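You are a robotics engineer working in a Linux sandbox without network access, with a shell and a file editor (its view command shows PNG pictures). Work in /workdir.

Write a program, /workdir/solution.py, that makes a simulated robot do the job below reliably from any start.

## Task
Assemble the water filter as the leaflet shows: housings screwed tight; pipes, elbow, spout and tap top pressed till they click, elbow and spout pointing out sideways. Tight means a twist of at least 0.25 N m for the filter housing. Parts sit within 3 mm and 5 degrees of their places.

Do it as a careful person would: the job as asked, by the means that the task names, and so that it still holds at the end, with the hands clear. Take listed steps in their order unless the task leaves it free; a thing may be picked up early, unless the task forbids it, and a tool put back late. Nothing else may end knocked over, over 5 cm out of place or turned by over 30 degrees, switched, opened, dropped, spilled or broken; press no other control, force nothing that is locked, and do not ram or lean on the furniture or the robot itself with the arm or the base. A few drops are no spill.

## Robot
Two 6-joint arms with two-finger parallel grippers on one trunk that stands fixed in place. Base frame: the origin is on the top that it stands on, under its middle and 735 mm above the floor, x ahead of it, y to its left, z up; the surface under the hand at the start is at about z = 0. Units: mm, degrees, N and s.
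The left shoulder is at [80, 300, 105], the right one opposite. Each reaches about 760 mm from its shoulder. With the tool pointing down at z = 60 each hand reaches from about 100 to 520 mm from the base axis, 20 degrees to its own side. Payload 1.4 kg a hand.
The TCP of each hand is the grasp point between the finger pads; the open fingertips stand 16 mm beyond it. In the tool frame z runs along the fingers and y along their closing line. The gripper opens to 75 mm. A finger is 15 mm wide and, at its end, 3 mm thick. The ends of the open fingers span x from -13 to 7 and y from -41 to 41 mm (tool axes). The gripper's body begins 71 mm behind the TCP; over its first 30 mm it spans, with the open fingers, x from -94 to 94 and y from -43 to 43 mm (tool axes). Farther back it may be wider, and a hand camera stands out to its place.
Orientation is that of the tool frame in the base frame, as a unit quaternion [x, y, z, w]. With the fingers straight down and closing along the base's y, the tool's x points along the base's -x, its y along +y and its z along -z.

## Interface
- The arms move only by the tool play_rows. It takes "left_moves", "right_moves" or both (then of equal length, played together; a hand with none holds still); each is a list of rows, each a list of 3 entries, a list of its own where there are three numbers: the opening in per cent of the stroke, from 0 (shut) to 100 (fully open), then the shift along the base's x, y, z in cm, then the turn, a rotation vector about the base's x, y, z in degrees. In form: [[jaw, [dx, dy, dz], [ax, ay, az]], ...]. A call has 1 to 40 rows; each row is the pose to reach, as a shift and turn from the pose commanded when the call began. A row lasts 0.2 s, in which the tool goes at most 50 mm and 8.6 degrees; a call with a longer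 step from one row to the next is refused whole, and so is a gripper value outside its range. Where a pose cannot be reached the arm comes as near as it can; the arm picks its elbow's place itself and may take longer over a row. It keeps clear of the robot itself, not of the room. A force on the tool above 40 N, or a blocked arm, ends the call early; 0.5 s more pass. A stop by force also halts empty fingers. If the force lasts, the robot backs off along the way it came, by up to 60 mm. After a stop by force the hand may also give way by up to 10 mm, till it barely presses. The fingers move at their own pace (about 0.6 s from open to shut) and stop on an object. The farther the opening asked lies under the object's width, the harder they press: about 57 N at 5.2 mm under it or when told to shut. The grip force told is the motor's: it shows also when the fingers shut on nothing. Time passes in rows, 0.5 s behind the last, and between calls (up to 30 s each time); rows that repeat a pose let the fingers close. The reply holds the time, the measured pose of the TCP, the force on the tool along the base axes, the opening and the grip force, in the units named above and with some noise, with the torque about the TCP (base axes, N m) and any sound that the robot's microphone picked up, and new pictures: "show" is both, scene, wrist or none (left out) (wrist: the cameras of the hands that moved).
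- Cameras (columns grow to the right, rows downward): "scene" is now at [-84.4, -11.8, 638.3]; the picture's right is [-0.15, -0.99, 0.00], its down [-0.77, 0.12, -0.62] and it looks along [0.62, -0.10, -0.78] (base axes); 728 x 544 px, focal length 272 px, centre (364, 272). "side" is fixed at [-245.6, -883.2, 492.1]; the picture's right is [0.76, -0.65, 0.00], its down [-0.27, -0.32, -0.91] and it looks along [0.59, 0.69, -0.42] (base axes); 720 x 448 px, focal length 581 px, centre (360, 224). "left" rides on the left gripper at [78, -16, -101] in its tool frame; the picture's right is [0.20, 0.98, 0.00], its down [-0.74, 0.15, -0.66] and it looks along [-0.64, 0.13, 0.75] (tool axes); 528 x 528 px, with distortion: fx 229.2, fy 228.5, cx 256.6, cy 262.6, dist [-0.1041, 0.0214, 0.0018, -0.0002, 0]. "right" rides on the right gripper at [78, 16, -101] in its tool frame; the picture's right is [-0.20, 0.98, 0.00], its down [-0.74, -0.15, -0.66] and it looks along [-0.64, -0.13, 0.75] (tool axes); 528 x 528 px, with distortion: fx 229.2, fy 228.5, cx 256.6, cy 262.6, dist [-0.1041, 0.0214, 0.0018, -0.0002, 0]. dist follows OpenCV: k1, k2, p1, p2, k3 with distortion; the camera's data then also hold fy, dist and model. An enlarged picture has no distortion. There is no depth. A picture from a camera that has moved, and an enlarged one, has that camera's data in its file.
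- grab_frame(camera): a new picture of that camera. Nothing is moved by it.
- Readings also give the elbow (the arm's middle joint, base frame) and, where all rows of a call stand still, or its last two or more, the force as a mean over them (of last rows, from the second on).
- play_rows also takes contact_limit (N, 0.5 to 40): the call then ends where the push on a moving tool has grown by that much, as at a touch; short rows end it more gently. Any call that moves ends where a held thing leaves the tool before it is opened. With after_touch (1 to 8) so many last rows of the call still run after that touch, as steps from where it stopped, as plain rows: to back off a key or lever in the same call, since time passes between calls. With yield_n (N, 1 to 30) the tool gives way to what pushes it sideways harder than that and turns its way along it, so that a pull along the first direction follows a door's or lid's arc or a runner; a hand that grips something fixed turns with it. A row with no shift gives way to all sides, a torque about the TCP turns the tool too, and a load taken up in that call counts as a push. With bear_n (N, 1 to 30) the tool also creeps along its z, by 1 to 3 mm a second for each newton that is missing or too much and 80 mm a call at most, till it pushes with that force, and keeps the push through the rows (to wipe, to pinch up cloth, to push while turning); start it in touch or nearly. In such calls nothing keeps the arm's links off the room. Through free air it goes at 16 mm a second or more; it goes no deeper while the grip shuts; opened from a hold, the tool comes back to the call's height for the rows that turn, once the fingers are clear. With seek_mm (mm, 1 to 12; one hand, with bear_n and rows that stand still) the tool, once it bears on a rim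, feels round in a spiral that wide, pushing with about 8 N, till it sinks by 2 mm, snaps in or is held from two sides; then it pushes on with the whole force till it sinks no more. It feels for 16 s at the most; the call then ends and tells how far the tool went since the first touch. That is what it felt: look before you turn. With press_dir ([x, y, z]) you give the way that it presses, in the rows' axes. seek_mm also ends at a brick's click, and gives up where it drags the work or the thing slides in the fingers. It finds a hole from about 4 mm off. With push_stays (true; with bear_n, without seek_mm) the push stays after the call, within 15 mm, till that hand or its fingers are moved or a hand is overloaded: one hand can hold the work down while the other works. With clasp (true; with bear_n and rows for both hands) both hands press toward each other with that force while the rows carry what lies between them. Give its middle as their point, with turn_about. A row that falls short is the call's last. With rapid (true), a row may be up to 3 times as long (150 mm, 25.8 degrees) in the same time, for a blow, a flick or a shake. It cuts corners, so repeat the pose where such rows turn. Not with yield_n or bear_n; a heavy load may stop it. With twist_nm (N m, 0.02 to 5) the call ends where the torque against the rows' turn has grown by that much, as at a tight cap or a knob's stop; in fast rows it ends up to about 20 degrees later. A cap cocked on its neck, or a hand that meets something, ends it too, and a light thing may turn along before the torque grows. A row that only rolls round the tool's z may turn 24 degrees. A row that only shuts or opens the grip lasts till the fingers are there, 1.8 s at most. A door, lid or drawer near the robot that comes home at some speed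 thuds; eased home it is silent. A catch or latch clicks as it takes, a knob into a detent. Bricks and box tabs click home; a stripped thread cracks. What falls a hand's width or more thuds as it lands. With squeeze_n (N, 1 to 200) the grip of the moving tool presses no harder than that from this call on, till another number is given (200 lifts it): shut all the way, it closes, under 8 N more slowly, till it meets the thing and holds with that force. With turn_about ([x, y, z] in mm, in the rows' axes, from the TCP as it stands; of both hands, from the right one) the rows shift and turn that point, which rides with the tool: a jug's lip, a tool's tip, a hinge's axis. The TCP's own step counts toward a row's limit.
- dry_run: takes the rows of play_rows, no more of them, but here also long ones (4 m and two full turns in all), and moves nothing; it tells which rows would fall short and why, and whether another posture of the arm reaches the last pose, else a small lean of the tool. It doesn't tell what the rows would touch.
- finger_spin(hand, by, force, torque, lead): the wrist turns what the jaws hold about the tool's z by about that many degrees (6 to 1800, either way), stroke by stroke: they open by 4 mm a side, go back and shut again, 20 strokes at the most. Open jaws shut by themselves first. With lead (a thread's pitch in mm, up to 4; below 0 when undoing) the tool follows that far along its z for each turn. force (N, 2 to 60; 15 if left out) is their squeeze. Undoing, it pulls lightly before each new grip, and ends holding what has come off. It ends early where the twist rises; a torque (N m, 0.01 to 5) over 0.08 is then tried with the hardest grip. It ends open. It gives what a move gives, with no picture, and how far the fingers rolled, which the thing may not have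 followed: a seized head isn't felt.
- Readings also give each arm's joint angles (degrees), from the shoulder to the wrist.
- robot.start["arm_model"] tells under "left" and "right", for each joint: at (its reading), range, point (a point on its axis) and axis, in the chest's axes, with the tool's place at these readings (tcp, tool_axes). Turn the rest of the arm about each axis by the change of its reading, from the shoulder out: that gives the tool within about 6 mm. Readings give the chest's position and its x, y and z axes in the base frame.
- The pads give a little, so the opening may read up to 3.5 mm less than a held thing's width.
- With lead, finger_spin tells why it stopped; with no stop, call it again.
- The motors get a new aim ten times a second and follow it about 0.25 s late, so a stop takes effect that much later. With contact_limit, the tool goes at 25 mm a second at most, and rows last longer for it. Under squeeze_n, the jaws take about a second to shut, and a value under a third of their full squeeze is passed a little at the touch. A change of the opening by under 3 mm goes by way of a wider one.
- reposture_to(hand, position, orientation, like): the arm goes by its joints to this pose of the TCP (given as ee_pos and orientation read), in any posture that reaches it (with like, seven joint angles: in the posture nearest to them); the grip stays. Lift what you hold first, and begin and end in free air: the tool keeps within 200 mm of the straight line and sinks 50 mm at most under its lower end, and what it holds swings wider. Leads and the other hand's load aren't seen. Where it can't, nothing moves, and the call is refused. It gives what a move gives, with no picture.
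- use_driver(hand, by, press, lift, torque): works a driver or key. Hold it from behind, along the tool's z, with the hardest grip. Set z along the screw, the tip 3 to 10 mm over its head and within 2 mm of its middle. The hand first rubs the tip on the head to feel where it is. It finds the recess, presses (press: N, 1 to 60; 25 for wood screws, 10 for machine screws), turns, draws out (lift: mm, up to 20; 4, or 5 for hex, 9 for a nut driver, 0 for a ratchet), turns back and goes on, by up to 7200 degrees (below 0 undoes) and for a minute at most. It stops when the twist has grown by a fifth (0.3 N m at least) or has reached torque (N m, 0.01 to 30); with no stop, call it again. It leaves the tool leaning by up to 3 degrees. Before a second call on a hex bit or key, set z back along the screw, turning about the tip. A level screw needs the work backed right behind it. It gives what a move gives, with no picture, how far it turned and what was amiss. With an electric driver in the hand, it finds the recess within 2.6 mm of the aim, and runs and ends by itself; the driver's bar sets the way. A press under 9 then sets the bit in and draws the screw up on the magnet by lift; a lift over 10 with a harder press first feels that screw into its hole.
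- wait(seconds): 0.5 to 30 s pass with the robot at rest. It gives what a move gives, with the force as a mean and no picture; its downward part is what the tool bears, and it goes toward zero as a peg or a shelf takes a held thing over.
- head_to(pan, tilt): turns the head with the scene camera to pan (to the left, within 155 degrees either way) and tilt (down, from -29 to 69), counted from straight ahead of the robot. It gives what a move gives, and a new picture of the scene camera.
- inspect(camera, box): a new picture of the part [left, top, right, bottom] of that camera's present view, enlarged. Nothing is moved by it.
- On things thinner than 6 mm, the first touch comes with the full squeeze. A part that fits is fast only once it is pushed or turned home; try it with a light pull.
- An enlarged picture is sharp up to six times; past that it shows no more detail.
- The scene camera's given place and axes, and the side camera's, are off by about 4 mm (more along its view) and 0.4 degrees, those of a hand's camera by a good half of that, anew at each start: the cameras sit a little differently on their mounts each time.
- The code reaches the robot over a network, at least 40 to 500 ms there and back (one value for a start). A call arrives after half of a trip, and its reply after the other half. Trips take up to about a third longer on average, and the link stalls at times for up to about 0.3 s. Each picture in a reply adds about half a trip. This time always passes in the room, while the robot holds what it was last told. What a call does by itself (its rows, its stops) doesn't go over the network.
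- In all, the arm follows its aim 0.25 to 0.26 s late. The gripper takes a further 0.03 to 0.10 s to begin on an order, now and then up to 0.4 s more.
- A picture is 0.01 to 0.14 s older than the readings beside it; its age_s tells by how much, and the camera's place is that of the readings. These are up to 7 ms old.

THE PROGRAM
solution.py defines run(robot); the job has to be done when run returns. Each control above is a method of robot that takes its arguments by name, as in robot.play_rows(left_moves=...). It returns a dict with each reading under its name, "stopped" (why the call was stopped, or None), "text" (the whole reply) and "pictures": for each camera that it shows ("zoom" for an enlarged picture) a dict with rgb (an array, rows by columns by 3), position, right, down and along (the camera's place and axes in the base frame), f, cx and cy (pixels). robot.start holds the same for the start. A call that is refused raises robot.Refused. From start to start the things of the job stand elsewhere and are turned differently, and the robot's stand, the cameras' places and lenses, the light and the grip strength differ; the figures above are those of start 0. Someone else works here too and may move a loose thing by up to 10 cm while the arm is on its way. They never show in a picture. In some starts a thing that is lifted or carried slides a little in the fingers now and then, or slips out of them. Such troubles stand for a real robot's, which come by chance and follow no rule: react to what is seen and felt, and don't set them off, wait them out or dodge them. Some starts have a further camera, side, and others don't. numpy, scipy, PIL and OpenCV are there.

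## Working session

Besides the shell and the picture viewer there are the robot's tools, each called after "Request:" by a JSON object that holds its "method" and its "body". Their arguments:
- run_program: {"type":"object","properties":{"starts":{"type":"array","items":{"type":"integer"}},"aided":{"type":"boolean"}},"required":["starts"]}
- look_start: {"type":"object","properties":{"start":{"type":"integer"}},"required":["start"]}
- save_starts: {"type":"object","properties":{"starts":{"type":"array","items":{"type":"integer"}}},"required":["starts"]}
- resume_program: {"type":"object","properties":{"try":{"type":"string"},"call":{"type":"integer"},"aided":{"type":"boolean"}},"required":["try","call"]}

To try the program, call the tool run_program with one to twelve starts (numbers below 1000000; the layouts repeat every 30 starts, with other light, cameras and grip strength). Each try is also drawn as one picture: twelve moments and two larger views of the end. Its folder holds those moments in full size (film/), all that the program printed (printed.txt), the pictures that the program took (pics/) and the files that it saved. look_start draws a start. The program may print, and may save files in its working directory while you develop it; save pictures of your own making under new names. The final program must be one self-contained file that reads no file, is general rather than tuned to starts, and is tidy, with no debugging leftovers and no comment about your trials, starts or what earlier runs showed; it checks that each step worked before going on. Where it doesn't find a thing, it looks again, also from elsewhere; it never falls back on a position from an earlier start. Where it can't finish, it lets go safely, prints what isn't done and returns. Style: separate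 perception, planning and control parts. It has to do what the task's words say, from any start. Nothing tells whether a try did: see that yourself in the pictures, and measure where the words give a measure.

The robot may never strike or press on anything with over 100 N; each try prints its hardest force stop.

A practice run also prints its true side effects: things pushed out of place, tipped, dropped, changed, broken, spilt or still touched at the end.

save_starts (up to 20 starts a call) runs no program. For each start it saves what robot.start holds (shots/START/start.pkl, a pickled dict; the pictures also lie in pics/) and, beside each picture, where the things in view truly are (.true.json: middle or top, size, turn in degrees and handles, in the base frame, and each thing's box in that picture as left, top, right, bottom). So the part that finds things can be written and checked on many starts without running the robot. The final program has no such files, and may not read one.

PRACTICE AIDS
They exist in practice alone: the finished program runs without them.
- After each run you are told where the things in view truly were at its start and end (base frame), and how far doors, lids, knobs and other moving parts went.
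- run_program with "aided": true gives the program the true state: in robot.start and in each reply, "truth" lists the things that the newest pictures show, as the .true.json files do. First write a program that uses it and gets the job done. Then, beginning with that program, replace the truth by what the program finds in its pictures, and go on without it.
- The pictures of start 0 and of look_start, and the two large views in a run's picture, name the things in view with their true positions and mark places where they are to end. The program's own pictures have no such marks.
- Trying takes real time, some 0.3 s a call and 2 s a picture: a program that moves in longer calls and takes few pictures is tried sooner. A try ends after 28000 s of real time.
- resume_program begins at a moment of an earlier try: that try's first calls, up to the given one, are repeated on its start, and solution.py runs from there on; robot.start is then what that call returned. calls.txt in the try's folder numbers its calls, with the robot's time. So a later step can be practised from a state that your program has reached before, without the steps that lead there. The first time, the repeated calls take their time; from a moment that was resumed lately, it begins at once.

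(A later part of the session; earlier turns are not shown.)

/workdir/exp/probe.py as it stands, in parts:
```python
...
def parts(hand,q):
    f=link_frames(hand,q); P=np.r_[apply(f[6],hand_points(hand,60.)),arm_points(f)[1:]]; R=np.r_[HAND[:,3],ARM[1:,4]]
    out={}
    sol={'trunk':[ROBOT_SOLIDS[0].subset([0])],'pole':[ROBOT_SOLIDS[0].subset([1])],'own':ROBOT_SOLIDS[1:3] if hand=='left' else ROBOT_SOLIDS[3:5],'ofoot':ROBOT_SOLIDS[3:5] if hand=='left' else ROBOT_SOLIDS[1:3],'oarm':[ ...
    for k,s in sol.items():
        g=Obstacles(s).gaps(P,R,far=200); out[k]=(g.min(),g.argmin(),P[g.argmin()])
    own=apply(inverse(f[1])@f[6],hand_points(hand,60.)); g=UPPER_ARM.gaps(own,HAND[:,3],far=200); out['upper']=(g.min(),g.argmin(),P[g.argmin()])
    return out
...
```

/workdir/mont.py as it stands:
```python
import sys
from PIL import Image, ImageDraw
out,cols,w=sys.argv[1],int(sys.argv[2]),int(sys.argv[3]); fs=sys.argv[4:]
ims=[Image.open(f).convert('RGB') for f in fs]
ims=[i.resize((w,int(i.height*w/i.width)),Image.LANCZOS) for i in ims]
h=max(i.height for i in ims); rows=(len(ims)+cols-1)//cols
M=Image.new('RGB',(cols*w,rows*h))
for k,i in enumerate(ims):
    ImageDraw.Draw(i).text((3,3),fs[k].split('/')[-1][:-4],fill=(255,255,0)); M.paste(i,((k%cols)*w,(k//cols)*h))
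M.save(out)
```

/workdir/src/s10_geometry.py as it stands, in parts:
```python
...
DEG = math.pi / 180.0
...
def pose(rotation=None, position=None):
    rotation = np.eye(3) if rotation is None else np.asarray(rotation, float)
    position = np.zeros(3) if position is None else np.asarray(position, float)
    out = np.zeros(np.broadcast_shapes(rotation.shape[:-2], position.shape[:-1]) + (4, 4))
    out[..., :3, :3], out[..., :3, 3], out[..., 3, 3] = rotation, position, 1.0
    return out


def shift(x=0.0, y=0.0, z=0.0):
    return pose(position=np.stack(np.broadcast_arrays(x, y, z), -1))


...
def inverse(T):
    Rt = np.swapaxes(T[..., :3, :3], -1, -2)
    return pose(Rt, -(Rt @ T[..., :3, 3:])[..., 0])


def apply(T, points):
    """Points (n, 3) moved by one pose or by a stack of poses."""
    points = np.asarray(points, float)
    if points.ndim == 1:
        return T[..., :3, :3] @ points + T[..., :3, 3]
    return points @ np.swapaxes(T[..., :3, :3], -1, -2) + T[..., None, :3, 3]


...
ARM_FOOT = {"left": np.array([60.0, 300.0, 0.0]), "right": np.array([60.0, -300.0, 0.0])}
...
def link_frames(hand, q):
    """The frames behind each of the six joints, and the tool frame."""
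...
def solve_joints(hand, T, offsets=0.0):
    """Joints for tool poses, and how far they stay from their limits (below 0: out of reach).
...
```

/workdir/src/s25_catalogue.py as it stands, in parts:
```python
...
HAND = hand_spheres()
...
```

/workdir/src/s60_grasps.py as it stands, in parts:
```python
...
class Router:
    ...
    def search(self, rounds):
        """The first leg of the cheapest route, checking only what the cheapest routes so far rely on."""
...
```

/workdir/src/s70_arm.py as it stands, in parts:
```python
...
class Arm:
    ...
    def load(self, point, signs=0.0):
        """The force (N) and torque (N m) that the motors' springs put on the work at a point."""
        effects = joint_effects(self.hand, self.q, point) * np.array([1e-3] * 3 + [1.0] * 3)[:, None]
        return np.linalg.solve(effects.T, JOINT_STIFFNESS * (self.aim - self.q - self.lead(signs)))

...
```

```bash
cd /workdir && cat exp/probe2.py | head -60; ls runs | tr '\n' ' '; cat exp/r1.py | head -40
```

```text
from probe import *
for hand,rows,t in D:
    m=re.search(r'\(row (\d+): ([^;]*);',t)
    if not m: continue
    k=int(m.group(1))-2; o=parts(hand,rows[k]); g=min(v[0] for v in o.values())
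    if g>11: print(hand,k,round(g),(rows[k+1]/DEG).round(),m.group(2)[:34],{n:round(v[0]) for n,v in o.items() if v[0]<100})
import json,glob
for run in ('010_start7',):
    f=sorted(glob.glob(f'/workdir/runs/{run}/pics/*.json'))[-1]; j=json.load(open(f)); print(f,list(j)[:12])
    C=pose(np.stack([j['right'],j['down'],j['along']],1),j['position'])
    M=pose(np.array([[-.2,.98,0],[-.74,-.15,-.66],[-.64,-.13,.75]]).T,(78,16,-101))
    T=C@inverse(M); u,_,vt=np.linalg.svd(T[:3,:3]); T[:3,:3]=u@vt
    for dz in (0,-14,-25):
        q=solve_joints('right',lifted(T,dz*EZ))[0]; print((q/DEG).round(),T[:3,3].round(),{n:round(v[0]) for n,v in parts('right',q).items()})
002_start1 003_start1 004_start1 004_start14 004_start8 005_start1 005_start16 005_start19 006_start1 007_start1 008_start0 008_start1 008_start2 008_start3 008_start4 008_start5 008_start6 008_start7 008_start8 008_start9 009_start9 010_start2 010_start4 010_start7 011_start1 012_start2 012_start9 013_start2 013_start9 014_start0 014_start1 014_start2 014_start9 from ck import *
for path in ('013_start2/ck/195.pkl','013_start9/ck/210.pkl'):
    job=load(path); W=job.world
    for a in job.arms.values(): a.q=PARKED
    p=W.loose(ELBOW)[0]; t=time.time()
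    R=Router(W,job.arms,p,W.base@STEPS[14][1]); print(route(R),time.time()-t)
    for h in HANDS:
        o=R.last[h]; g=R.grasps[h]
        while not o.checked.all(): o.check(np.zeros(len(g)),250)
        ok=np.nonzero(o.cost<NEVER)[0]
        print(h,len(g),len(o.cost),len(ok))
        for k in ok[np.argsort(o.cost[ok]+g.cost[o.ids[ok]])][::max(1,len(ok)//12)]: print('   ',g.width[o.ids[k]],g.T[o.ids[k]][:3,2],g.T[o.ids[k]][:3,1],round(o.cost[k],1),round(g.cost[o.ids[k]],1))
```

```bash
cd /workdir && cat exp/probe.py | head -40; cat exp/t3.py | head -40; ls runs/011_start1
```

```text
import sys,pickle,re; sys.path.insert(0,'/workdir/src')
from s60_grasps import *
D=pickle.load(open('/workdir/runs/011_start1/probe.pkl','rb'))
def parts(hand,q):
    f=link_frames(hand,q); P=np.r_[apply(f[6],hand_points(hand,60.)),arm_points(f)[1:]]; R=np.r_[HAND[:,3],ARM[1:,4]]
    out={}
    sol={'trunk':[ROBOT_SOLIDS[0].subset([0])],'pole':[ROBOT_SOLIDS[0].subset([1])],'own':ROBOT_SOLIDS[1:3] if hand=='left' else ROBOT_SOLIDS[3:5],'ofoot':ROBOT_SOLIDS[3:5] if hand=='left' else ROBOT_SOLIDS[1:3],'oarm':[arm_solid(other(hand),PARKED)]}
    for k,s in sol.items():
        g=Obstacles(s).gaps(P,R,far=200); out[k]=(g.min(),g.argmin(),P[g.argmin()])
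    own=apply(inverse(f[1])@f[6],hand_points(hand,60.)); g=UPPER_ARM.gaps(own,HAND[:,3],far=200); out['upper']=(g.min(),g.argmin(),P[g.argmin()])
    return out
import collections
G=collections.defaultdict(list)
for hand,rows,t in D:
    m=re.search(r'\(row (\d+): ([^;]*);',t)
    k=int(m.group(1))-2 if m else len(rows)-1
    o=parts(hand,rows[k]); name=min(o,key=lambda n:o[n][0]); g,i,P=o[name]
    G[(m.group(2)[-12:] if m else 'free',name)].append((round(g),'A' if i>=len(HAND) else tuple(HAND[i,[0,2]].round().astype(int).tolist()),P.round().astype(int).tolist()))
if __name__=='__main__':
  for k,v in G.items():
    v.sort(key=lambda e:-e[0]); print(k,len(v),'gaps',np.percentile([e[0] for e in v],[0,25,50,75,100]))
    if k[0]!='free': print('    ',v[:7])
def run(robot):
    import pickle,re
    H=Hands(Tap(robot)); H.rise(); rng=np.random.default_rng(1); out=[]
    for hand in HANDS:
        arm=H.arms[hand]
        obs=Obstacles(ROBOT_SOLIDS+[arm_solid(other(hand),PARKED)])
        def gap(q):
            f=link_frames(hand,q)
            g=np.minimum(obs.gaps(apply(f[6],hand_points(hand,60.)),HAND[:,3],far=120).min(-1),obs.gaps(arm_points(f)[...,1:,:],ARM[1:,4],far=120).min(-1))
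            own=apply(inverse(f[1])@f[6],hand_points(hand,60.))
            return np.minimum(g,UPPER_ARM.gaps(own,HAND[:,3],far=120).min(-1))
        n=0
        while n<110:
            N=3000
            T=pose(position=np.c_[rng.uniform(90,330,N),rng.uniform(-480,480,N),rng.uniform(5,170,N)])@turn(2,rng.uniform(0,6.3,N))@turn(1,math.pi-rng.uniform(0,80*DEG,N))@turn(2,rng.uniform(0,6.3,N))
            q,m=solve_joints(hand,T); k=np.nonzero(m>3*DEG)[0]; g=gap(q[k]); k=k[(g<0)&(g>-25)]
            for i in k[:40]:
                d=unit(np.r_[1.0,rng.normal()*.7,abs(rng.normal())*.3])
                line=lifted(T[i],np.linspace(104,0,27)[:,None]*d); ql,ml=solve_joints(hand,line)
                if ml.min()<2*DEG or gap(ql[0])<45: continue
                way=np.linspace(PARKED,ql[0],14)[1:]
                if gap(way).min()<40: continue
                rows=np.r_[way,ql[1:]]; O=forward(hand,arm.aim)
                moves=[[80.,(s[:3]/10).tolist(),(s[3:]/DEG).tolist()] for s in (difference(X,O) for X in forward(hand,rows))]
                try: r=robot.dry_run(**{hand+'_moves':moves})
                except robot.Refused as e: log('refused',e); continue
                out.append((hand,rows,r['text'])); n+=1
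                if n<4: log(r['text'][:700],list(r))
    pickle.dump(out,open('probe.pkl','wb'))
calls.txt
film
film.png
log.txt
pics
printed.txt
probe.pkl
solution.py
```

```bash
cd /workdir/exp && cat > probe3.py <<'E'
from probe import *
import json,glob
for run,call in (('014_start9',174),('014_start9',1033),('014_start0',233),('014_start0',264)):
    calls=[l.split() for l in open(f'/workdir/runs/{run}/calls.txt')]
    n=sum(c[-1] in('inspect','grab_frame','head_to') for c in calls if c[0].isdigit() and int(c[0])<call)
    fs=sorted(glob.glob(f'/workdir/runs/{run}/pics/*.json'),key=lambda f:int(f.split('/')[-1].split('_')[0]))
    fs=[f for f in fs if not f.split('/')[-1].startswith('000')]
    f=fs[n-1]; j=json.load(open(f)); print(f,[c[-1] for c in calls[call-4:call+1]])
    C=pose(np.stack([j['right'],j['down'],j['along']],1),j['position']); print(j['position'],j.get('f'))
    best=None
    # zoom views are turned toward their box: use position + search over the base pose in log
    print({k:j[k] for k in j if k not in('position','right','down','along')})
E
python3 probe3.py
```

```text
/workdir/runs/014_start9/pics/207_zoom.json ['play_rows', 'inspect', 'play_rows', 'play_rows', 'reposture_to']
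[118.0, 248.2, 136.6] 832.9
{'f': 832.9, 'cx': 269.8, 'cy': 423.1, 'age_s': 0.1}
/workdir/runs/014_start9/pics/1096_zoom.json ['play_rows', 'inspect', 'play_rows', 'reposture_to', 'play_rows']
[81.2, 211.0, 144.0] 769.7
{'f': 769.7, 'cx': 280.4, 'cy': 451.6, 'age_s': 0.08}
/workdir/runs/014_start0/pics/265_zoom.json ['inspect', 'play_rows', 'play_rows', 'play_rows', 'reposture_to']
[146.0, 298.2, 169.4] 833.5
{'f': 833.5, 'cx': 269.9, 'cy': 415.5, 'age_s': 0.049}
/workdir/runs/014_start0/pics/298_zoom.json ['play_rows', 'inspect', 'play_rows', 'play_rows', 'reposture_to']
[153.8, 321.8, 170.3] 834.6
{'f': 834.6, 'cx': 273.8, 'cy': 412.0, 'age_s': 0.05}
```

```bash
cd /workdir/exp && cat > probe3.py <<'E'
from probe import *
import json,glob
np.set_printoptions(precision=1,suppress=True,linewidth=170)
for f in ('014_start9/pics/207','014_start9/pics/1096','014_start0/pics/265','014_start0/pics/298'):
    j=json.load(open(f'/workdir/runs/{f}_zoom.json'))
    C=pose(np.stack([j['right'],j['down'],j['along']],1),j['position'])
    M=pose(np.array([[.2,.98,0],[-.74,.15,-.66],[-.64,.13,.75]]).T,(78,-16,-101))
    T=C@inverse(M); u,_,vt=np.linalg.svd(T[:3,:3]); T[:3,:3]=u@vt
    for dz in (0,15,30):
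        q=solve_joints('left',T@shift(z=dz))[0]; o=parts('left',q); print((q/DEG).round(),T[:3,3].round(),{n:(round(v[0]),HAND[v[1],:3] if v[1]<len(HAND) else 'A') for n,v in o.items() if v[0]<60})
    fr=link_frames('left',q); print('   cam in link1',apply(inverse(fr[1]),C[:3,3]),'link0',apply(inverse(fr[0]),C[:3,3]),'link2',apply(inverse(fr[2]),C[:3,3]))
# all probe data: camera in link frames
for hand,rows,t in D:
    m=re.search(r'\(row (\d+): ([^;]*);',t)
    if not m: continue
    k=int(m.group(1))-2; o=parts(hand,rows[k]); n=min(o,key=lambda n:o[n][0])
    if n in('upper','own'):
        fr=link_frames(hand,rows[k]); print(n,round(o[n][0]),'up',round(o['upper'][0]),HAND[o[n][1],:3] if o[n][1]<len(HAND) else 'A','in0',apply(inverse(fr[0]),o[n][2]).round(),'q1',round(rows[k][1]/DEG),'world',(o[n][2]-ARM_FOOT[hand]).round())
E
python3 probe3.py | cut -c1-190 | head -70
```

```text
[-11. -30. 140.  53.  -2. -12.] [220. 264.  61.] {'own': (54, array([  78.,    0., -104.])), 'upper': (-14, array([  78.,    0., -104.]))}
[-11. -28. 143.  49.  -2. -12.] [220. 264.  61.] {'own': (43, array([  78.,    0., -104.])), 'upper': (-17, array([  78.,    0., -104.]))}
[-11. -26. 145.  45.  -2. -12.] [220. 264.  61.] {'own': (34, array([  78.,    0., -104.])), 'upper': (-19, array([  78.,    0., -104.]))}
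   cam in link1 [ 56.  -39.7   7.6] link0 [ 66.9 -39.7 136.6] link2 [100.2 -39.7 242.6]
[-122.  -35.  141.   56.    1.   40.] [ -3. 152.  69.] {'own': (39, array([ 4.8, -1.6, 14.4])), 'upper': (5, array([  78.,    0., -104.]))}
[-122.  -33.  144.   52.    1.   40.] [ -3. 152.  69.] {'trunk': (54, array([-7.3,  1.6, 14.4])), 'own': (33, array([ 4. , -2.5,  5.5])), 'upper': (2, array([  78.,    0., -104.]))}
[-122.  -31.  147.   48.    1.   40.] [ -3. 152.  69.] {'trunk': (50, array([-12.7,   2.5,   5.5])), 'own': (33, array([  2.4,  -4.1, -10.5])), 'upper': (0, array([  78.,    0., -104.]))}
   cam in link1 [57.9 65.3 10.6] link0 [ 64.   65.3 144. ] link2 [ 91.6  65.3 243.2]
[ -7.  -4. 129.  68.  -5.   9.] [202. 303.  54.] {'upper': (-12, array([  78.,    0., -104.]))}
[ -7.  -4. 132.  64.  -5.   9.] [202. 303.  54.] {'upper': (-17, array([  78.,    0., -104.]))}
[ -6.  -3. 135.  61.  -5.  10.] [202. 303.  54.] {'own': (59, array([  78.,    0., -104.])), 'upper': (-21, array([  78.,    0., -104.]))}
   cam in link1 [68.6  7.8 61.3] link0 [ 85.7   7.8 169.4] link2 [ 95.1   7.8 191.7]
[ 15.   2. 127.  71.  11.  12.] [198. 314.  51.] {'upper': (-9, array([  78.,    0., -104.]))}
[ 14.   3. 130.  67.  11.  11.] [198. 314.  51.] {'upper': (-14, array([  78.,    0., -104.]))}
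[ 13.   3. 133.  63.  11.  10.] [198. 314.  51.] {'upper': (-18, array([  78.,    0., -104.]))}
   cam in link1 [72.4 -0.6 69.6] link0 [ 96.3  -0.6 170.3] link2 [ 93.5  -0.6 185.2]
upper -23 up -23 [-44.8  11.5 -56. ] in0 [ 92. -25.  90.] q1 -43 world [ 84. -44.  90.]
upper -15 up -15 [  78.    0. -104.] in0 [ 61.  43. 146.] q1 -19 world [ 54.  52. 146.]
upper -9 up -9 [-47.3  -8.2 -37. ] in0 [82. 10. 74.] q1 -5 world [80. 22. 74.]
upper -9 up -9 [  2.4  -4.1 -10.5] in0 [79.  7. 39.] q1 -3 world [53. 58. 39.]
upper -18 up -18 [  78.    0. -104.] in0 [ 91.  11. 127.] q1 -47 world [ 71.  58. 127.]
upper -25 up -25 [ -44.    0. -135.] in0 [ 96. -22.  98.] q1 -30 world [71. 68. 98.]
upper -16 up -16 [  0.7  -5.8 -22. ] in0 [ 90. -13.  65.] q1 -22 world [79. 45. 65.]
upper -7 up -7 [-84.5  11.5 -56. ] in0 [ 87.  21. 105.] q1 -22 world [ 87. -22. 105.]
upper -20 up -20 [  78.    0. -104.] in0 [ 48.  57. 116.] q1 -42 world [ 74.   9. 116.]
upper -20 up -20 [  78.    0. -104.] in0 [ 38.  39. 183.] q1 -25 world [ 35.  42. 183.]
upper -14 up -14 [-25.3  -4.1 -10.5] in0 [86. 21. 98.] q1 -39 world [ 86. -22.  98.]
upper 90 up 90 [-24.9  11.5 -56. ] in0 [179. -59.  88.] q1 26 world [188.  10.  88.]
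upper -17 up -17 [-84.5  11.5 -56. ] in0 [ 62. -24.  49.] q1 9 world [66.  2. 49.]
own 4 up 27 [-12.7   2.5   5.5] in0 [105. -53.  15.] q1 -3 world [  43. -110.   15.]
upper -15 up -15 [  78.    0. -104.] in0 [ 90. -28. 148.] q1 10 world [ 27.  90. 148.]
upper -7 up -7 [ 3.4  3.1 -1.5] in0 [ 54. -38.  53.] q1 9 world [66.  1. 53.]
upper 64 up 64 [-84.5 -11.5 -56. ] in0 [150.  22. 141.] q1 -14 world [ 113. -101.  141.]
upper -13 up -13 [ -5.   11.5 -56. ] in0 [78. 41. 81.] q1 -24 world [ 77. -42.  81.]
upper -18 up -18 [  2.4   4.1 -10.5] in0 [93.  8. 92.] q1 -41 world [52. 77. 92.]
upper -21 up -21 [ 4.8  1.6 14.4] in0 [ 77. -19.  81.] q1 -31 world [79. -7. 81.]
upper -18 up -18 [  78.    0. -104.] in0 [ 51. -56. 120.] q1 -23 world [ 27. -70. 120.]
upper -2 up -2 [ -5.  -11.5 -56. ] in0 [ 70.  42. 132.] q1 -18 world [ 58.  58. 132.]
upper -12 up -12 [ -5.  -11.5 -56. ] in0 [81. 35. 89.] q1 -24 world [ 87. -13.  89.]
upper -10 up -10 [-64.6  11.5 -56. ] in0 [ 82. -14. 134.] q1 -52 world [ 83.   3. 134.]
upper -13 up -13 [  78.    0. -104.] in0 [  2. -70. 110.] q1 -50 world [ 50. -49. 110.]
upper -16 up -16 [-64.6 -11.5 -56. ] in0 [83.  3. 75.] q1 -10 world [83. -5. 75.]
upper -19 up -19 [-44.8  11.5 -56. ] in0 [ 92. -34.  91.] q1 -45 world [92. 32. 91.]
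upper -18 up -18 [ -1.7  -8.2 -37. ] in0 [90. 10. 73.] q1 -24 world [90. -8. 73.]
upper -32 up -32 [ 4.5  2.  10.5] in0 [64. 24. 83.] q1 -38 world [48. 48. 83.]
upper -34 up -34 [  78.    0. -104.] in0 [74. 26. 66.] q1 -34 world [79.  6. 66.]
upper -13 up -13 [  2.4  -4.1 -10.5] in0 [86. 31. 65.] q1 -26 world [73. 55. 65.]
upper -14 up -14 [  0.7  -5.8 -22. ] in0 [95. 13. 89.] q1 -36 world [ 79. -54.  89.]
upper -16 up -16 [  0.7  -5.8 -22. ] in0 [92.  3. 70.] q1 -24 world [92. -5. 70.]
upper -1 up -1 [ -4.5  -4.1 -10.5] in0 [73. 35. 34.] q1 1 world [ 74. -33.  34.]
upper -9 up -9 [ -5.   11.5 -56. ] in0 [ 85. -35.  98.] q1 -32 world [86. 34. 98.]
upper -26 up -26 [  78.    0. -104.] in0 [ 33. -13. 215.] q1 -23 world [ 34.  -9. 215.]
upper -15 up -15 [  78.    0. -104.] in0 [92.  3. 99.] q1 -14 world [ 65. -65.  99.]
upper -13 up -13 [  78.    0. -104.] in0 [ 59. -67. 145.] q1 24 world [ 86. -24. 145.]
upper -18 up -18 [  78.    0. -104.] in0 [ 78. -32. 107.] q1 -14 world [ 84.  -1. 107.]
upper -18 up -18 [-47.3  -8.2 -37. ] in0 [95.  3. 82.] q1 -32 world [ 75. -59.  82.]
upper -10 up -10 [  78.    0. -104.] in0 [48. 72. 74.] q1 -28 world [56. 66. 74.]
upper -5 up -5 [ -5.  -11.5 -56. ] in0 [ 72.  36. 129.] q1 -24 world [ 78.  20. 129.]
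upper -13 up -13 [  78.    0. -104.] in0 [ 62.  68. 147.] q1 29 world [ 90. -19. 147.]
upper -15 up -15 [-84.5  11.5 -56. ] in0 [ 85. -24. 111.] q1 -42 world [ 69. -56. 111.]
upper 94 up 94 [-84.5  11.5 -56. ] in0 [183. -34. 125.] q1 -2 world [121. 141. 125.]
upper -16 up -16 [-10.7  -5.8 -22. ] in0 [ 96. -12.  77.] q1 -32 world [ 70. -67.  77.]
upper -18 up -18 [  78.    0. -104.] in0 [ 96.  -0. 137.] q1 15 world [ 65.  70. 137.]
upper -20 up -20 [  78.    0. -104.] in0 [ 77. -26. 102.] q1 2 world [ 76.  29. 102.]
upper -13 up -13 [  78.    0. -104.] in0 [ 89.  -4. 122.] q1 -25 world [ 20. -86. 122.]
upper -19 up -19 [-84.5  11.5 -56. ] in0 [ 92.   6. 101.] q1 -40 world [ 92.  -8. 101.]
upper -13 up -13 [  2.4   4.1 -10.5] in0 [69. 28. 44.] q1 -4 world [ 64. -38.  44.]
upper -17 up -17 [  0.7   5.8 -22. ] in0 [91. -5. 72.] q1 -26 world [78. 47. 72.]
upper -22 up -22 [  78.    0. -104.] in0 [ 47. -29. 177.] q1 -23 world [ 56.  -2. 177.]
upper -18 up -18 [  78.    0. -104.] in0 [ 17.  61. 136.] q1 -47 world [ 51. -38. 136.]
```

```bash
cd /workdir && grep -E "STEP [0-2] |survey|search|leg|TROUBLE|onward|blocker|not there|SITS" runs/014_start1/log.txt | awk '/STEP 2/{exit} 1' | cut -c1-420 | head -50; echo; grep -E "STEP [0-2] |survey|search|leg|TROUBLE|onward|blocker|not there|SITS" runs/014_start2/log.txt | awk '/STEP 2/{exit} 1' | cut -c1-200 | head -50
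```

```text
survey (hous[511,510,72]0.57 hous[518,273,73]0.54 hous[413,586,60]0.53 oran[203,435,49]0.85 seal[277,-297,22]0.88 seal[277,-127,22]0.87 seal[277,-212,22]0.86 elbo[228,6,18]0.73 link[198,167,17]0.68 tap[470,-254,22]0.63 whit[237,518,62]0.73 blac[531,206,61]0.92 spou[390,-170,25]0.46 trim[488,24,18]0.72 top[404,489,23]0.78 top[229,317,23]0.71 top[183,213,11]0.66 link[330,-148,41]0.36) missing ()
STEP 0 seal ring [call 14 t 15 cpu 18 mem 384]
  leg left 7.19 final tilt 0 > 0 w 59.00 at [276.9 -126.8 21.7] [call 27 t 76 cpu 22 mem 384]
  onward 12.74 stop
  leg left 5.21 final tilt 18 > 0 w 59.00 at [160.1 68.7 13.1] [call 41 t 107 cpu 29 mem 384]
  leg left 6.46 final tilt 0 > 0 w 59.00 at [164.2 69.7 2.84] [call 43 t 112 cpu 30 mem 384]
  onward 2.21 final
  SITS seal  0.74 [-0.04 0.18 -1.52 0.36] free 0.75 [0.16 0.36 -1.95 1.26] z 0.75 [-1.91 0.10] #26
STEP 1 seal ring [call 60 t 138 cpu 33 mem 384]
  leg right 15.94 stop tilt 22 > 11 w 59.00 at [276.7 -297.1 21.9] [call 75 t 180 cpu 37 mem 384]
 TROUBLE the right arm fell short of a pose [call 77 t 187 cpu 37 mem 384]
survey (hous[511,510,72]0.57 hous[518,273,73]0.54 hous[413,586,60]0.53 oran[203,435,49]0.85 seal[277,-297,22]0.88 seal[277,-212,22]0.86 elbo[228,6,18]0.73 link[198,167,17]0.68 tap[470,-254,22]0.63 whit[237,518,62]0.73 blac[531,206,61]0.92 spou[390,-170,25]0.46 trim[488,24,18]0.72 top[404,489,23]0.78 top[229,317,23]0.71 top[183,213,11]0.66 link[330,-148,41]0.36) missing ()
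  leg right 15.94 stop tilt 22 > 11 w 59.00 at [276.7 -297.1 21.9] [call 89 t 192 cpu 41 mem 384]
  onward 12.26 stop
  leg right 29.01 stop tilt 13 > 11 w 59.00 at [163.0 -67.1 10.9] [call 103 t 223 cpu 48 mem 384]
  onward 14.83 stop
  leg right 15.94 stop tilt 23 > 11 w 59.00 at [276.8 -212.0 21.9] [call 118 t 253 cpu 55 mem 384]
  onward 12.11 stop
  leg right 31.08 stop tilt 14 > 11 w 59.00 at [160.1 68.3 10.3] [call 132 t 281 cpu 61 mem 384]
  leg right 31.83 stop tilt 1 > 0 w 59.00 at [157.8 66.4 4.10] [call 134 t 286 cpu 64 mem 384]
  onward 14.83 stop
  leg right 31.35 stop tilt 0 > 0 w 59.00 at [173.1 -109.8 3.70] [call 148 t 315 cpu 72 mem 384]
  onward 11.32 stop
 TROUBLE there is no place to look from [call 163 t 345 cpu 82 mem 384]
survey (hous[511,510,72]0.57 hous[518,273,73]0.54 hous[413,586,60]0.53 oran[203,435,49]0.85 seal[174,83,5]0.88 seal[145,-6,4]0.86 elbo[228,6,18]0.73 link[198,167,17]0.68 tap[470,-254,22]0.63 whit[237,518,62]0.73 blac[531,206,61]0.92 spou[390,-170,25]0.46 trim[488,24,18]0.72 top[404,489,23]0.78 top[229,317,23]0.71 top[183,213,11]0.66 link[330,-148,41]0.36) missing ()
  leg left 5.21 final tilt 0 > 1 w 59.00 at [174.3 83.2 5.18] [call 175 t 360 cpu 84 mem 384]
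  onward 1.63 final
  SITS seal  0.72 [-0.00 -0.04 -0.99 0.84] free 0.74 [-0.21 0.02 -1.24 1.96] z 0.68 [-1.30 0.26] #74

survey (hous[538,422,72]0.59 hous[539,194,73]0.59 hous[190,337,62]0.49 oran[155,414,18]0.78 seal[274,-294,22]0.88 seal[274,-209,22]0.88 seal[274,-123,22]0.87 elbo[466,-205,18]0.64 link[438,-240,30]0.5
STEP 0 seal ring [call 14 t 15 cpu 20 mem 390]
  leg left 7.10 final tilt 0 > 0 w 59.00 at [273.9 -123.4 21.9] [call 27 t 75 cpu 24 mem 390]
 TROUBLE the seal ring cannot be brought to its place [call 30 t 93 cpu 26 mem 390]
survey (hous[538,422,72]0.59 hous[539,194,73]0.59 hous[190,337,62]0.49 oran[155,414,18]0.78 seal[274,-294,22]0.88 seal[274,-209,22]0.88 seal[274,-124,22]0.87 elbo[466,-205,18]0.64 link[438,-240,30]0.5
  leg left 6.61 final tilt 1 > 0 w 59.00 at [273.7 -123.6 22.0] [call 43 t 104 cpu 30 mem 390]
  onward 2.18 final
  SITS seal  0.79 [0.43 -0.23 -0.86 1.00] free 0.79 [0.51 -0.35 -0.98 0.93] z 0.76 [-1.27 0.37] #31
STEP 1 seal ring [call 61 t 140 cpu 32 mem 390]
  leg right 15.94 stop tilt 22 > 11 w 59.00 at [273.9 -293.6 21.9] [call 75 t 178 cpu 36 mem 390]
  onward 12.37 stop
  leg right 30.64 stop tilt 22 > 11 w 59.00 at [274.0 -208.6 21.7] [call 90 t 213 cpu 42 mem 390]
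  onward 12.59 stop
  leg right 30.79 stop tilt 15 > 11 w 59.00 at [173.7 -2.85 10.5] [call 105 t 255 cpu 48 mem 390]
  onward 15.14 stop
  leg left 16.91 stop tilt 14 > 8 w 59.00 at [130.2 101.6 9.44] [call 120 t 288 cpu 55 mem 390]
  leg left 6.28 final tilt 1 > 0 w 59.00 at [127.9 96.0 4.29] [call 124 t 305 cpu 57 mem 390]
  onward 12.20 stop
  leg left 5.21 final tilt 0 > 0 w 59.00 at [174.7 -3.95 6.24] [call 138 t 331 cpu 61 mem 390]
  onward 1.93 final
  SITS seal  0.77 [-0.46 -0.19 -0.86 0.92] free 0.80 [-0.46 -0.24 -1.01 1.42] z 0.78 [-1.10 0.33] #58
```

```bash
cd /workdir && awk '/STEP 5/,/STEP 6/' runs/014_start2/log.txt | grep -vE "glide" | cut -c1-150 | head -34;  awk '/STEP 5/,/STEP 6/' runs/014_start2/log.txt | grep -vE "glide" | cut -c1-150 | tail -32
```

```text
STEP 5 orange resin cartridge [call 212 t 467 cpu 70 mem 390]
  leg left 2.12 final tilt 47 > 45 w 36.00 at [155.4 414.3 17.8] [call 212 t 467 cpu 70 mem 390]
   look prior 0.73 94.41 ((0.72 94.13))
   tilt 5.00 0.38
   sight 0.73 chi 0 [-1.29 -0.19 0.62] [0.02 0.66 0.06] #83
   part moved [-2.04 1.79 2.15] 1.12
   gripped 35.20 of 36.00
   held 0.69 [-0.05 -0.12 0.66] [-0.61 1.08 -0.58] #84
  onward 0.46 final
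   held 0.76 [0.71 2.50 2.41] [-0.72 2.25 -0.66] #85
   sight 0.63 chi 3 [-0.69 -1.22 0.40] [-0.03 -0.23 -0.13] #86
  at [-0.78 3.44 27.8]
   held 0.77 [0.40 0.11 -0.15] [-0.08 0.21 -0.06] #87
   sight 0.66 chi 2 [0.41 -0.23 0.15] [0.02 -0.09 0.05] #88
  at [0.46 -2.04 26.3]
  entered [1.33 1.91 26.0] of 24.10
  push 4.00 [0.58 1.87 24.3] read [-1.70 5.90 3.40] 35.20
   held 0.78 [-0.20 0.04 0.09] [-0.05 -0.07 -0.03] #89
   sight 0.62 chi 0 [-0.16 -0.12 -0.12] [0.06 0.00 -0.01] #90
  at [2.14 -0.01 26.0]
  entered [1.59 2.18 25.5] of 24.10
  push 4.00 [2.14 1.36 24.8] read [-1.50 3.00 4.70] 35.20
   held 0.77 [-0.11 0.18 0.06] [-0.12 0.16 -0.06] #91
   sight 0.63 chi 0 [0.23 0.09 -0.08] [0.05 -0.03 0.07] #92
  at [0.94 -0.16 27.5]
  entered [-0.96 2.61 25.9] of 24.10
  push 4.00 [-0.23 1.94 25.2] read [-0.10 -0.20 5.30] 35.20
   held 0.76 [-0.34 -0.03 -0.16] [-0.16 -0.41 -0.12] #93
   sight 0.62 chi 0 [-0.26 -0.02 -0.10] [-0.01 0.02 -0.00] #94
  at [0.92 -0.51 28.1]
  entered [-0.35 1.26 25.7] of 24.10
  push 4.00 [0.63 0.82 24.7] read [2.00 -5.20 6.40] 35.20
   held 0.77 [-0.08 0.17 0.01] [-0.10 -0.56 -0.05] #95
   sight 0.60 chi 0 [0.19 -0.11 -0.02] [0.03 0.01 -0.05] #96
   sight 0.62 chi 1 [-0.06 0.84 0.04] [0.05 0.02 0.07] #129
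  at [0.63 -0.68 27.9]
  entered [0.53 0.07 26.1] of 24.10
  push 4.00 [1.07 -0.24 25.3] read [-1.00 3.20 4.20] 35.20
 TROUBLE the orange resin cartridge does not go in [call 335 t 649 cpu 75 mem 390]
   tiles #130
survey (hous[538,422,72]0.59 hous[539,194,73]0.59 hous[190,337,62]0.49 elbo[466,-205,18]0.64 link[438,-240,30]0.58 link[192,-150,17]0.57 tap[460,15,23
   held 0.74 [-0.93 -0.92 -1.75] [0.26 -2.85 -0.06] #138
  onward 7.00 stop
   held 0.78 [-0.38 0.67 0.23] [-0.22 -0.07 -0.23] #139
  leg left 0.94 final tilt 15 > 15 w 36.00 at [161.3 71.8 52.2] [call 358 t 680 cpu 77 mem 390]
   look prior 0.77 137.51 ((0.78 139.85))
   tilt 0.70 0.39
   sight 0.77 chi 0 [0.05 0.13 0.16] [-0.11 0.09 -0.00] #140
   part moved [4.05 -2.28 -1.11] 0.51
   gripped 34.80 of 36.00
   slipped? (0.49 0.49) (0.40 0.30 0.40 0.43)
   held 0.49 [-1.45 0.84 0.80] [0.22 0.40 -0.19] #141
  onward 0.18 final
   slipped? (0.48 0.48) (0.48 0.30 0.22 0.18)
   held 0.48 [0.36 -0.49 -0.28] [0.06 -0.16 0.06] #142
   sight 0.70 chi 1 [0.12 0.83 0.01] [0.10 -0.17 0.12] #143
  at [1.59 -1.88 37.5]
   slipped? (0.48 0.48) (0.50 0.19 0.34 0.33)
   held 0.48 [0.18 -0.19 -0.17] [0.45 0.24 -0.06] #144
   sight 0.70 chi 5 [-0.65 -0.66 -0.13] [0.02 0.01 -0.06] #145
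  at [-2.18 -0.92 26.9]
  entered [0.33 -0.49 20.8] of 24.10
  down [0.14 -0.35 -0.61]
   sight 0.67 chi 0 [0.08 -0.28 -0.34] [0.09 0.01 0.01] #146
  SITS orang 0.75 [-0.84 -0.54 -0.25 0.31] free 0.76 [-0.91 -0.64 -0.21 0.37] z 0.75 [-0.50 0.25] #147
STEP 6 top guide [call 377 t 719 cpu 79 mem 390]
```

```bash
cd /workdir && python3 mont.py v/m.png 4 380 runs/014_start2/dbg/{083,084,085,087,088,090,142,146}.jpg; awk '/STEP 5/,/STEP 6/' runs/014_start2/log.txt | grep -E "glide" | cut -c1-150 | head -12
```

```text
   glide [-0.21 1.02 1.05] dq [-0.35 0.82 0.23 0.01 0.28 -0.55]
   glide [-0.26 1.44 -0.08] dq [0.19 -0.31 -0.34 0.17 -0.25 0.36]
   glide [-1.52 -0.56 -2.90] dq [0.07 0.14 0.12 0.03 0.55 0.06]
   glide [1.06 -1.12 5.24] dq [0.08 -0.17 -0.58 -0.28 -0.64 0.13]
   glide [-0.18 -1.98 -3.06] dq [0.12 0.44 0.00 0.42 0.02 0.28]
   glide [1.35 -1.66 4.75] dq [0.10 0.06 -0.74 -0.39 -0.75 0.01]
   glide [0.13 -0.51 -1.52] dq [-0.04 0.27 -0.23 -0.05 0.27 0.18]
   glide [1.90 0.70 5.20] dq [-0.08 -0.18 -0.46 -0.45 -0.74 -0.15]
   glide [-0.53 0.19 -0.92] dq [0.01 0.19 -0.16 -0.35 0.17 0.04]
   glide [-0.17 0.96 4.92] dq [0.12 -0.33 -0.12 -0.53 -0.78 0.23]
   glide [-0.62 -0.18 -0.50] dq [0.05 -0.06 0.16 0.09 0.08 -0.07]
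   glide [1.02 0.45 4.96] dq [-0.03 -0.26 -0.42 -0.48 -0.51 -0.06]
```

View /workdir/v/m.png

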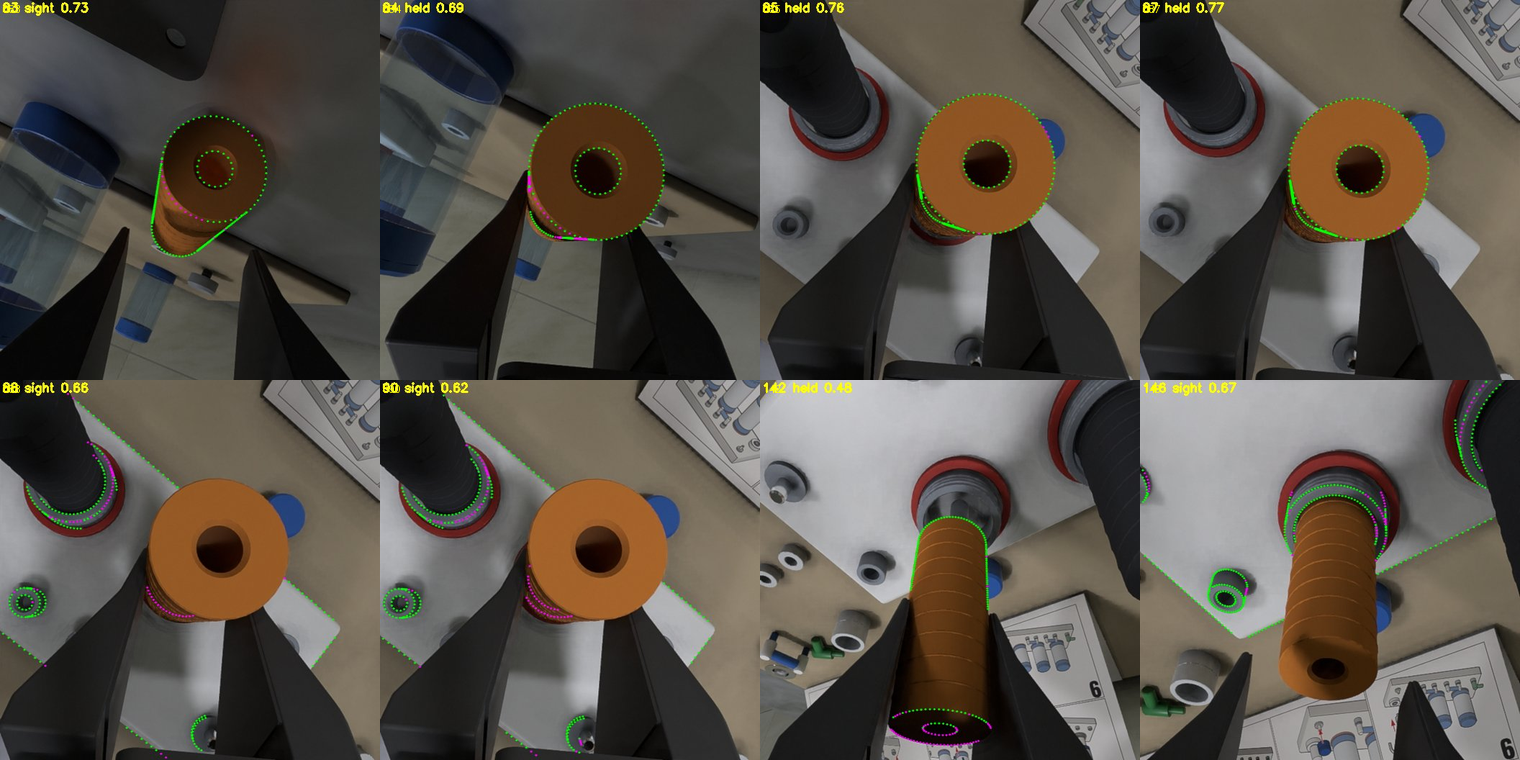

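```bash
cd /workdir && awk '/STEP 11/,/STEP 12/' runs/014_start9/log.txt | grep -vE "glide|turn|gripped|wound" | cut -c1-150 | head -44; grep -E "wound|twist|stroke" runs/014_start9/log.txt | cut -c1-120 | head -16
```

```text
STEP 11 housing [call 386 t 1001 cpu 54 mem 375]
  leg left 1.49 final tilt 30 > 31 w 54.80 at [514.7 169.5 73.5] [call 386 t 1001 cpu 54 mem 375]
   look prior 0.42 91.11 ((0.42 95.39))
   tilt 5.00 0.37
   sight 0.42 chi 0 [0.06 -0.02 -0.03] [-0.03 -0.03 -2.70] #119
   part moved [0.07 1.21 -2.83] 0.53
   slipped? (0.38 0.39) (0.37 0.28 0.29 0.23)
   held 0.39 [-0.45 0.28 1.15] [0.14 -0.24 -0.20] #120
  onward 0.16 final
   slipped? (0.39 0.39) (0.39 0.27 0.27 0.39)
   held 0.39 [0.41 -0.93 -0.29] [-0.22 0.24 0.35] #121
   sight 0.64 chi 1 [0.65 1.96 0.64] [-0.14 0.02 -0.83] #122
  at [-1.87 -1.11 118.1]
   slipped? (0.20 0.20) (0.09 0.23 0.25 0.06)
   held 0.20 [-0.07 0.50 0.50] [-0.05 0.07 -0.06] #123
 TROUBLE the housing is not to be seen in the fingers [call 400 t 1036 cpu 56 mem 375]
   tiles #124
survey (elbo[313,-462,6]0.66 link[394,-326,29]0.65 link[424,-494,18]0.54 tap[457,-441,23]0.68 spou[432,-74,38]0.43 trim[236,-458,13]0.65) missing ()
   slipped? (0.35 0.35) (0.35 0.28 0.31 0.23)
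   held 0.35 [-0.41 0.64 0.81] [-0.15 0.10 -0.44] #132
  onward 0.62 final
   slipped? (0.40 0.40) (0.40 0.33 0.24 0.40)
   held 0.40 [0.02 -0.27 -0.10] [-0.17 0.03 -0.29] #133
   sight 0.68 chi 2 [0.13 -1.83 -0.28] [-0.05 -0.04 -0.02] #134
  at [0.49 0.60 123.5]
   slipped? (0.12 0.12) (0.08 0.10 0.07 0.12)
   held 0.12 [0.35 -0.09 -0.09] [0.33 0.18 -0.19] #135
 TROUBLE the housing is not to be seen in the fingers [call 421 t 1073 cpu 58 mem 375]
   tiles #136
survey (elbo[313,-462,6]0.66 link[394,-326,29]0.65 link[424,-494,18]0.54 tap[457,-441,23]0.68 spou[432,-74,38]0.43 trim[236,-458,13]0.65) missing ()
   slipped? (0.37 0.37) (0.36 0.31 0.31 0.26)
   held 0.37 [0.36 0.41 0.06] [-1.00 -0.00 -1.06] #144
  onward 7.00 stop
   slipped? (0.37 0.36) (0.36 0.30 0.28 0.28)
   held 0.37 [-0.30 -0.60 0.80] [0.36 0.08 0.13] #145
  leg left 1.22 final tilt 45 > 45 w 54.80 at [385.4 139.9 71.9] [call 443 t 1112 cpu 59 mem 375]
   look prior 0.40 53.64 ((0.40 53.55))
   tilt 0.70 0.14
   sight 0.40 chi 0 [0.11 -0.29 0.10] [-0.37 -0.09 0.05] #146
   part moved [1.09 2.44 0.66] 0.78
   held 0.56 [0.56 -0.78 1.57] [-0.33 -0.15 0.10] #147
  onward 0.36 final
   held 0.51 [-0.53 -0.03 0.19] [0.30 -0.32 0.29] #148
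   sight 0.72 chi 1 [0.78 0.54 -0.70] [0.09 -0.13 -0.12] #149
  stroke left 1.90 157.50 tilt 15.00 z 91.83
  wound 157.69 False axis [0.31 0.65 0.00] [call 256 t 648 cpu 49 mem 375]
  wound 315.18 False axis [-0.28 0.24 -0.01] [call 263 t 667 cpu 49 mem 375]
  wound 472.61 False axis [-0.78 0.03 -0.02] [call 270 t 688 cpu 49 mem 375]
  wound 630.47 False axis [-1.37 0.22 -0.03] [call 277 t 708 cpu 49 mem 375]
  wound 788.01 False axis [-2.00 0.80 -0.05] [call 284 t 729 cpu 50 mem 375]
  wound 945.30 False axis [-2.99 1.59 -0.07] [call 291 t 749 cpu 50 mem 375]
   twist 0.30 [-1.04 -0.76 0.03] [-0.04 0.08 -0.30] [0.04 0.00 0.23] 54.50
   twist 0.45 [0.18 0.14 0.12] [-0.03 -0.01 -0.13] [0.12 0.04 0.41] 54.50
   twist 0.60 [0.24 0.17 -0.10] [0.08 0.01 -0.32] [-0.17 -0.01 0.62] 54.50
  wound 1089.03 True axis [-3.65 2.47 -0.09] [call 304 t 779 cpu 50 mem 375]
  stroke left 1.91 157.50 tilt 15.00 z 91.83
  wound 157.32 False axis [0.46 0.40 0.01] [call 335 t 861 cpu 53 mem 375]
  wound 313.98 False axis [-0.15 0.71 -0.01] [call 342 t 882 cpu 53 mem 375]
  wound 470.78 False axis [-0.14 0.50 -0.01] [call 349 t 902 cpu 53 mem 375]
  wound 627.55 False axis [-0.69 0.40 -0.02] [call 356 t 922 cpu 53 mem 375]
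```

```bash
cd /workdir && python3 mont.py v/m.png 4 380 runs/014_start9/dbg/{120,121,122,123,133,135,148,150}.jpg; awk '/STEP 14/,/STEP 15/' runs/014_start9/log.txt | grep -E "STEP|survey|leg|TROUBLE|onward|blocker|not there|SITS|gripped|held|entered|TEXT|part moved" | cut -c1-150 | head -70
```

```text
STEP 14 elbow [call 573 t 1442 cpu 69 mem 376]
  leg right 40.88 stop tilt 4 > 4 w 36.50 at [313.2 -462.1 6.30] [call 573 t 1442 cpu 73 mem 376]
   part moved [3.27 2.17 4.49] 3.13
   gripped 36.50 of 36.50
   held 0.69 [-3.84 -0.33 3.52] [0.31 0.91 0.98] #173
  onward 25.61 stop
   held 0.62 [-0.26 0.34 0.72] [-0.00 0.16 -0.32] #174
  leg right 29.28 stop tilt 23 > 67 w 33.40 at [296.4 -533.8 8.66] [call 589 t 1497 cpu 80 mem 376]
   part moved [-1.85 0.34 -0.68] 1.03
   gripped 32.50 of 33.40
   held 0.68 [2.07 -0.05 -1.54] [-2.72 2.16 -0.12] #176
  onward 16.18 stop
   held 0.60 [-0.42 -0.22 1.61] [-0.01 -0.15 0.68] #177
   held 0.56 [-0.51 -0.15 -0.29] [0.05 0.21 -0.06] #179
  entered [0.75 -0.29 5.63] of 10.20
  leg right 35.93 stop tilt 52 > 52 w 33.40 at [88.7 0.06 67.5] [call 604 t 1538 cpu 86 mem 376]
   not there #181
   part moved [-1.97 1.78 -7.23] 9.71
  leg right 33.01 stop tilt 42 > 52 w 33.40 at [86.7 1.84 60.2] [call 608 t 1546 cpu 89 mem 376]
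   not there #183
   part moved [-0.14 -0.76 0.46] 4.22
  leg right 33.56 stop tilt 39 > 44 w 33.40 at [86.6 1.08 60.7] [call 612 t 1557 cpu 92 mem 376]
   not there #185
   part moved [1.50 1.18 -0.48] 0.82
  leg right 33.45 stop tilt 38 > 44 w 33.40 at [88.1 2.26 60.2] [call 616 t 1571 cpu 94 mem 376]
   part moved [-0.00 1.44 -2.62] 1.53
   gripped 32.70 of 33.40
   held 0.60 [-4.97 -1.19 -1.11] [-3.59 4.16 2.12] #189
  onward 34.41 stop
   held 0.60 [1.44 0.20 -1.70] [-1.99 -0.33 -1.70] #190
 TROUBLE there is no place to look from [call 633 t 1620 cpu 101 mem 376]
survey (elbo[385,95,20]0.66 tap[457,-441,23]0.68 spou[432,-74,38]0.43 trim[236,-458,13]0.65) missing ()
  leg left 26.09 stop tilt 42 > 38 w 33.40 at [384.7 95.0 20.4] [call 646 t 1630 cpu 103 mem 376]
   part moved [1.97 -0.41 -2.23] 10.15
   gripped 32.30 of 33.40
   held 0.37 [-1.17 -0.17 1.64] [-1.89 -0.45 -0.44] #200
  onward 22.39 stop
   held 0.44 [-0.32 -0.96 -2.11] [0.11 3.48 -1.61] #201
   held 0.48 [0.39 0.43 -0.23] [0.14 0.75 -0.05] #203
  entered [-1.10 -0.92 6.24] of 10.20
  leg left 33.12 stop tilt 67 > 69 w 33.40 at [385.9 -34.7 73.1] [call 664 t 1687 cpu 111 mem 376]
   not there #205
   part moved [0.71 -0.72 -7.72] 6.75
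  leg left 34.29 stop tilt 62 > 69 w 33.40 at [386.6 -35.5 65.4] [call 669 t 1706 cpu 113 mem 376]
   not there #207
   part moved [-0.06 -0.18 0.22] 4.37
  leg left 35.27 stop tilt 64 > 69 w 33.40 at [386.5 -35.6 65.6] [call 673 t 1717 cpu 116 mem 376]
   not there #209
   part moved [-0.38 2.32 1.50] 1.43
  leg left 35.24 stop tilt 64 > 69 w 33.40 at [386.2 -33.3 67.1] [call 677 t 1728 cpu 118 mem 376]
   not there #211
   part moved [0.13 0.15 -0.70] 2.43
   gripped 32.50 of 33.40
   held 0.52 [-2.00 0.24 -1.12] [-2.11 -7.25 2.36] #213
  onward 25.37 stop
   held 0.57 [-0.21 -0.55 0.23] [-1.01 -0.18 0.98] #214
   held 0.56 [0.50 0.21 0.07] [-0.27 0.39 0.30] #216
  entered [1.26 -0.89 8.97] of 10.20
  leg left 37.58 stop tilt 22 > 21 w 33.40 at [387.6 -33.4 66.2] [call 696 t 1775 cpu 127 mem 376]
   part moved [-1.12 1.03 0.40] 9.07
  leg left 40.11 stop tilt 63 > 69 w 33.40 at [386.5 -32.3 66.6] [call 699 t 1791 cpu 130 mem 376]
   not there #219
   part moved [0.67 -0.98 -0.23] 4.13
  leg left 40.11 stop tilt 61 > 69 w 33.40 at [387.2 -33.3 66.3] [call 704 t 1813 cpu 134 mem 376]
   not there #221
   part moved [0.42 -0.87 -0.86] 0.79
  leg left 40.12 stop tilt 61 > 69 w 33.40 at [387.6 -34.2 65.5] [call 708 t 1825 cpu 138 mem 376]
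   not there #223
   part moved [-0.08 -0.28 0.04] 2.83
   gripped 32.20 of 33.40
```

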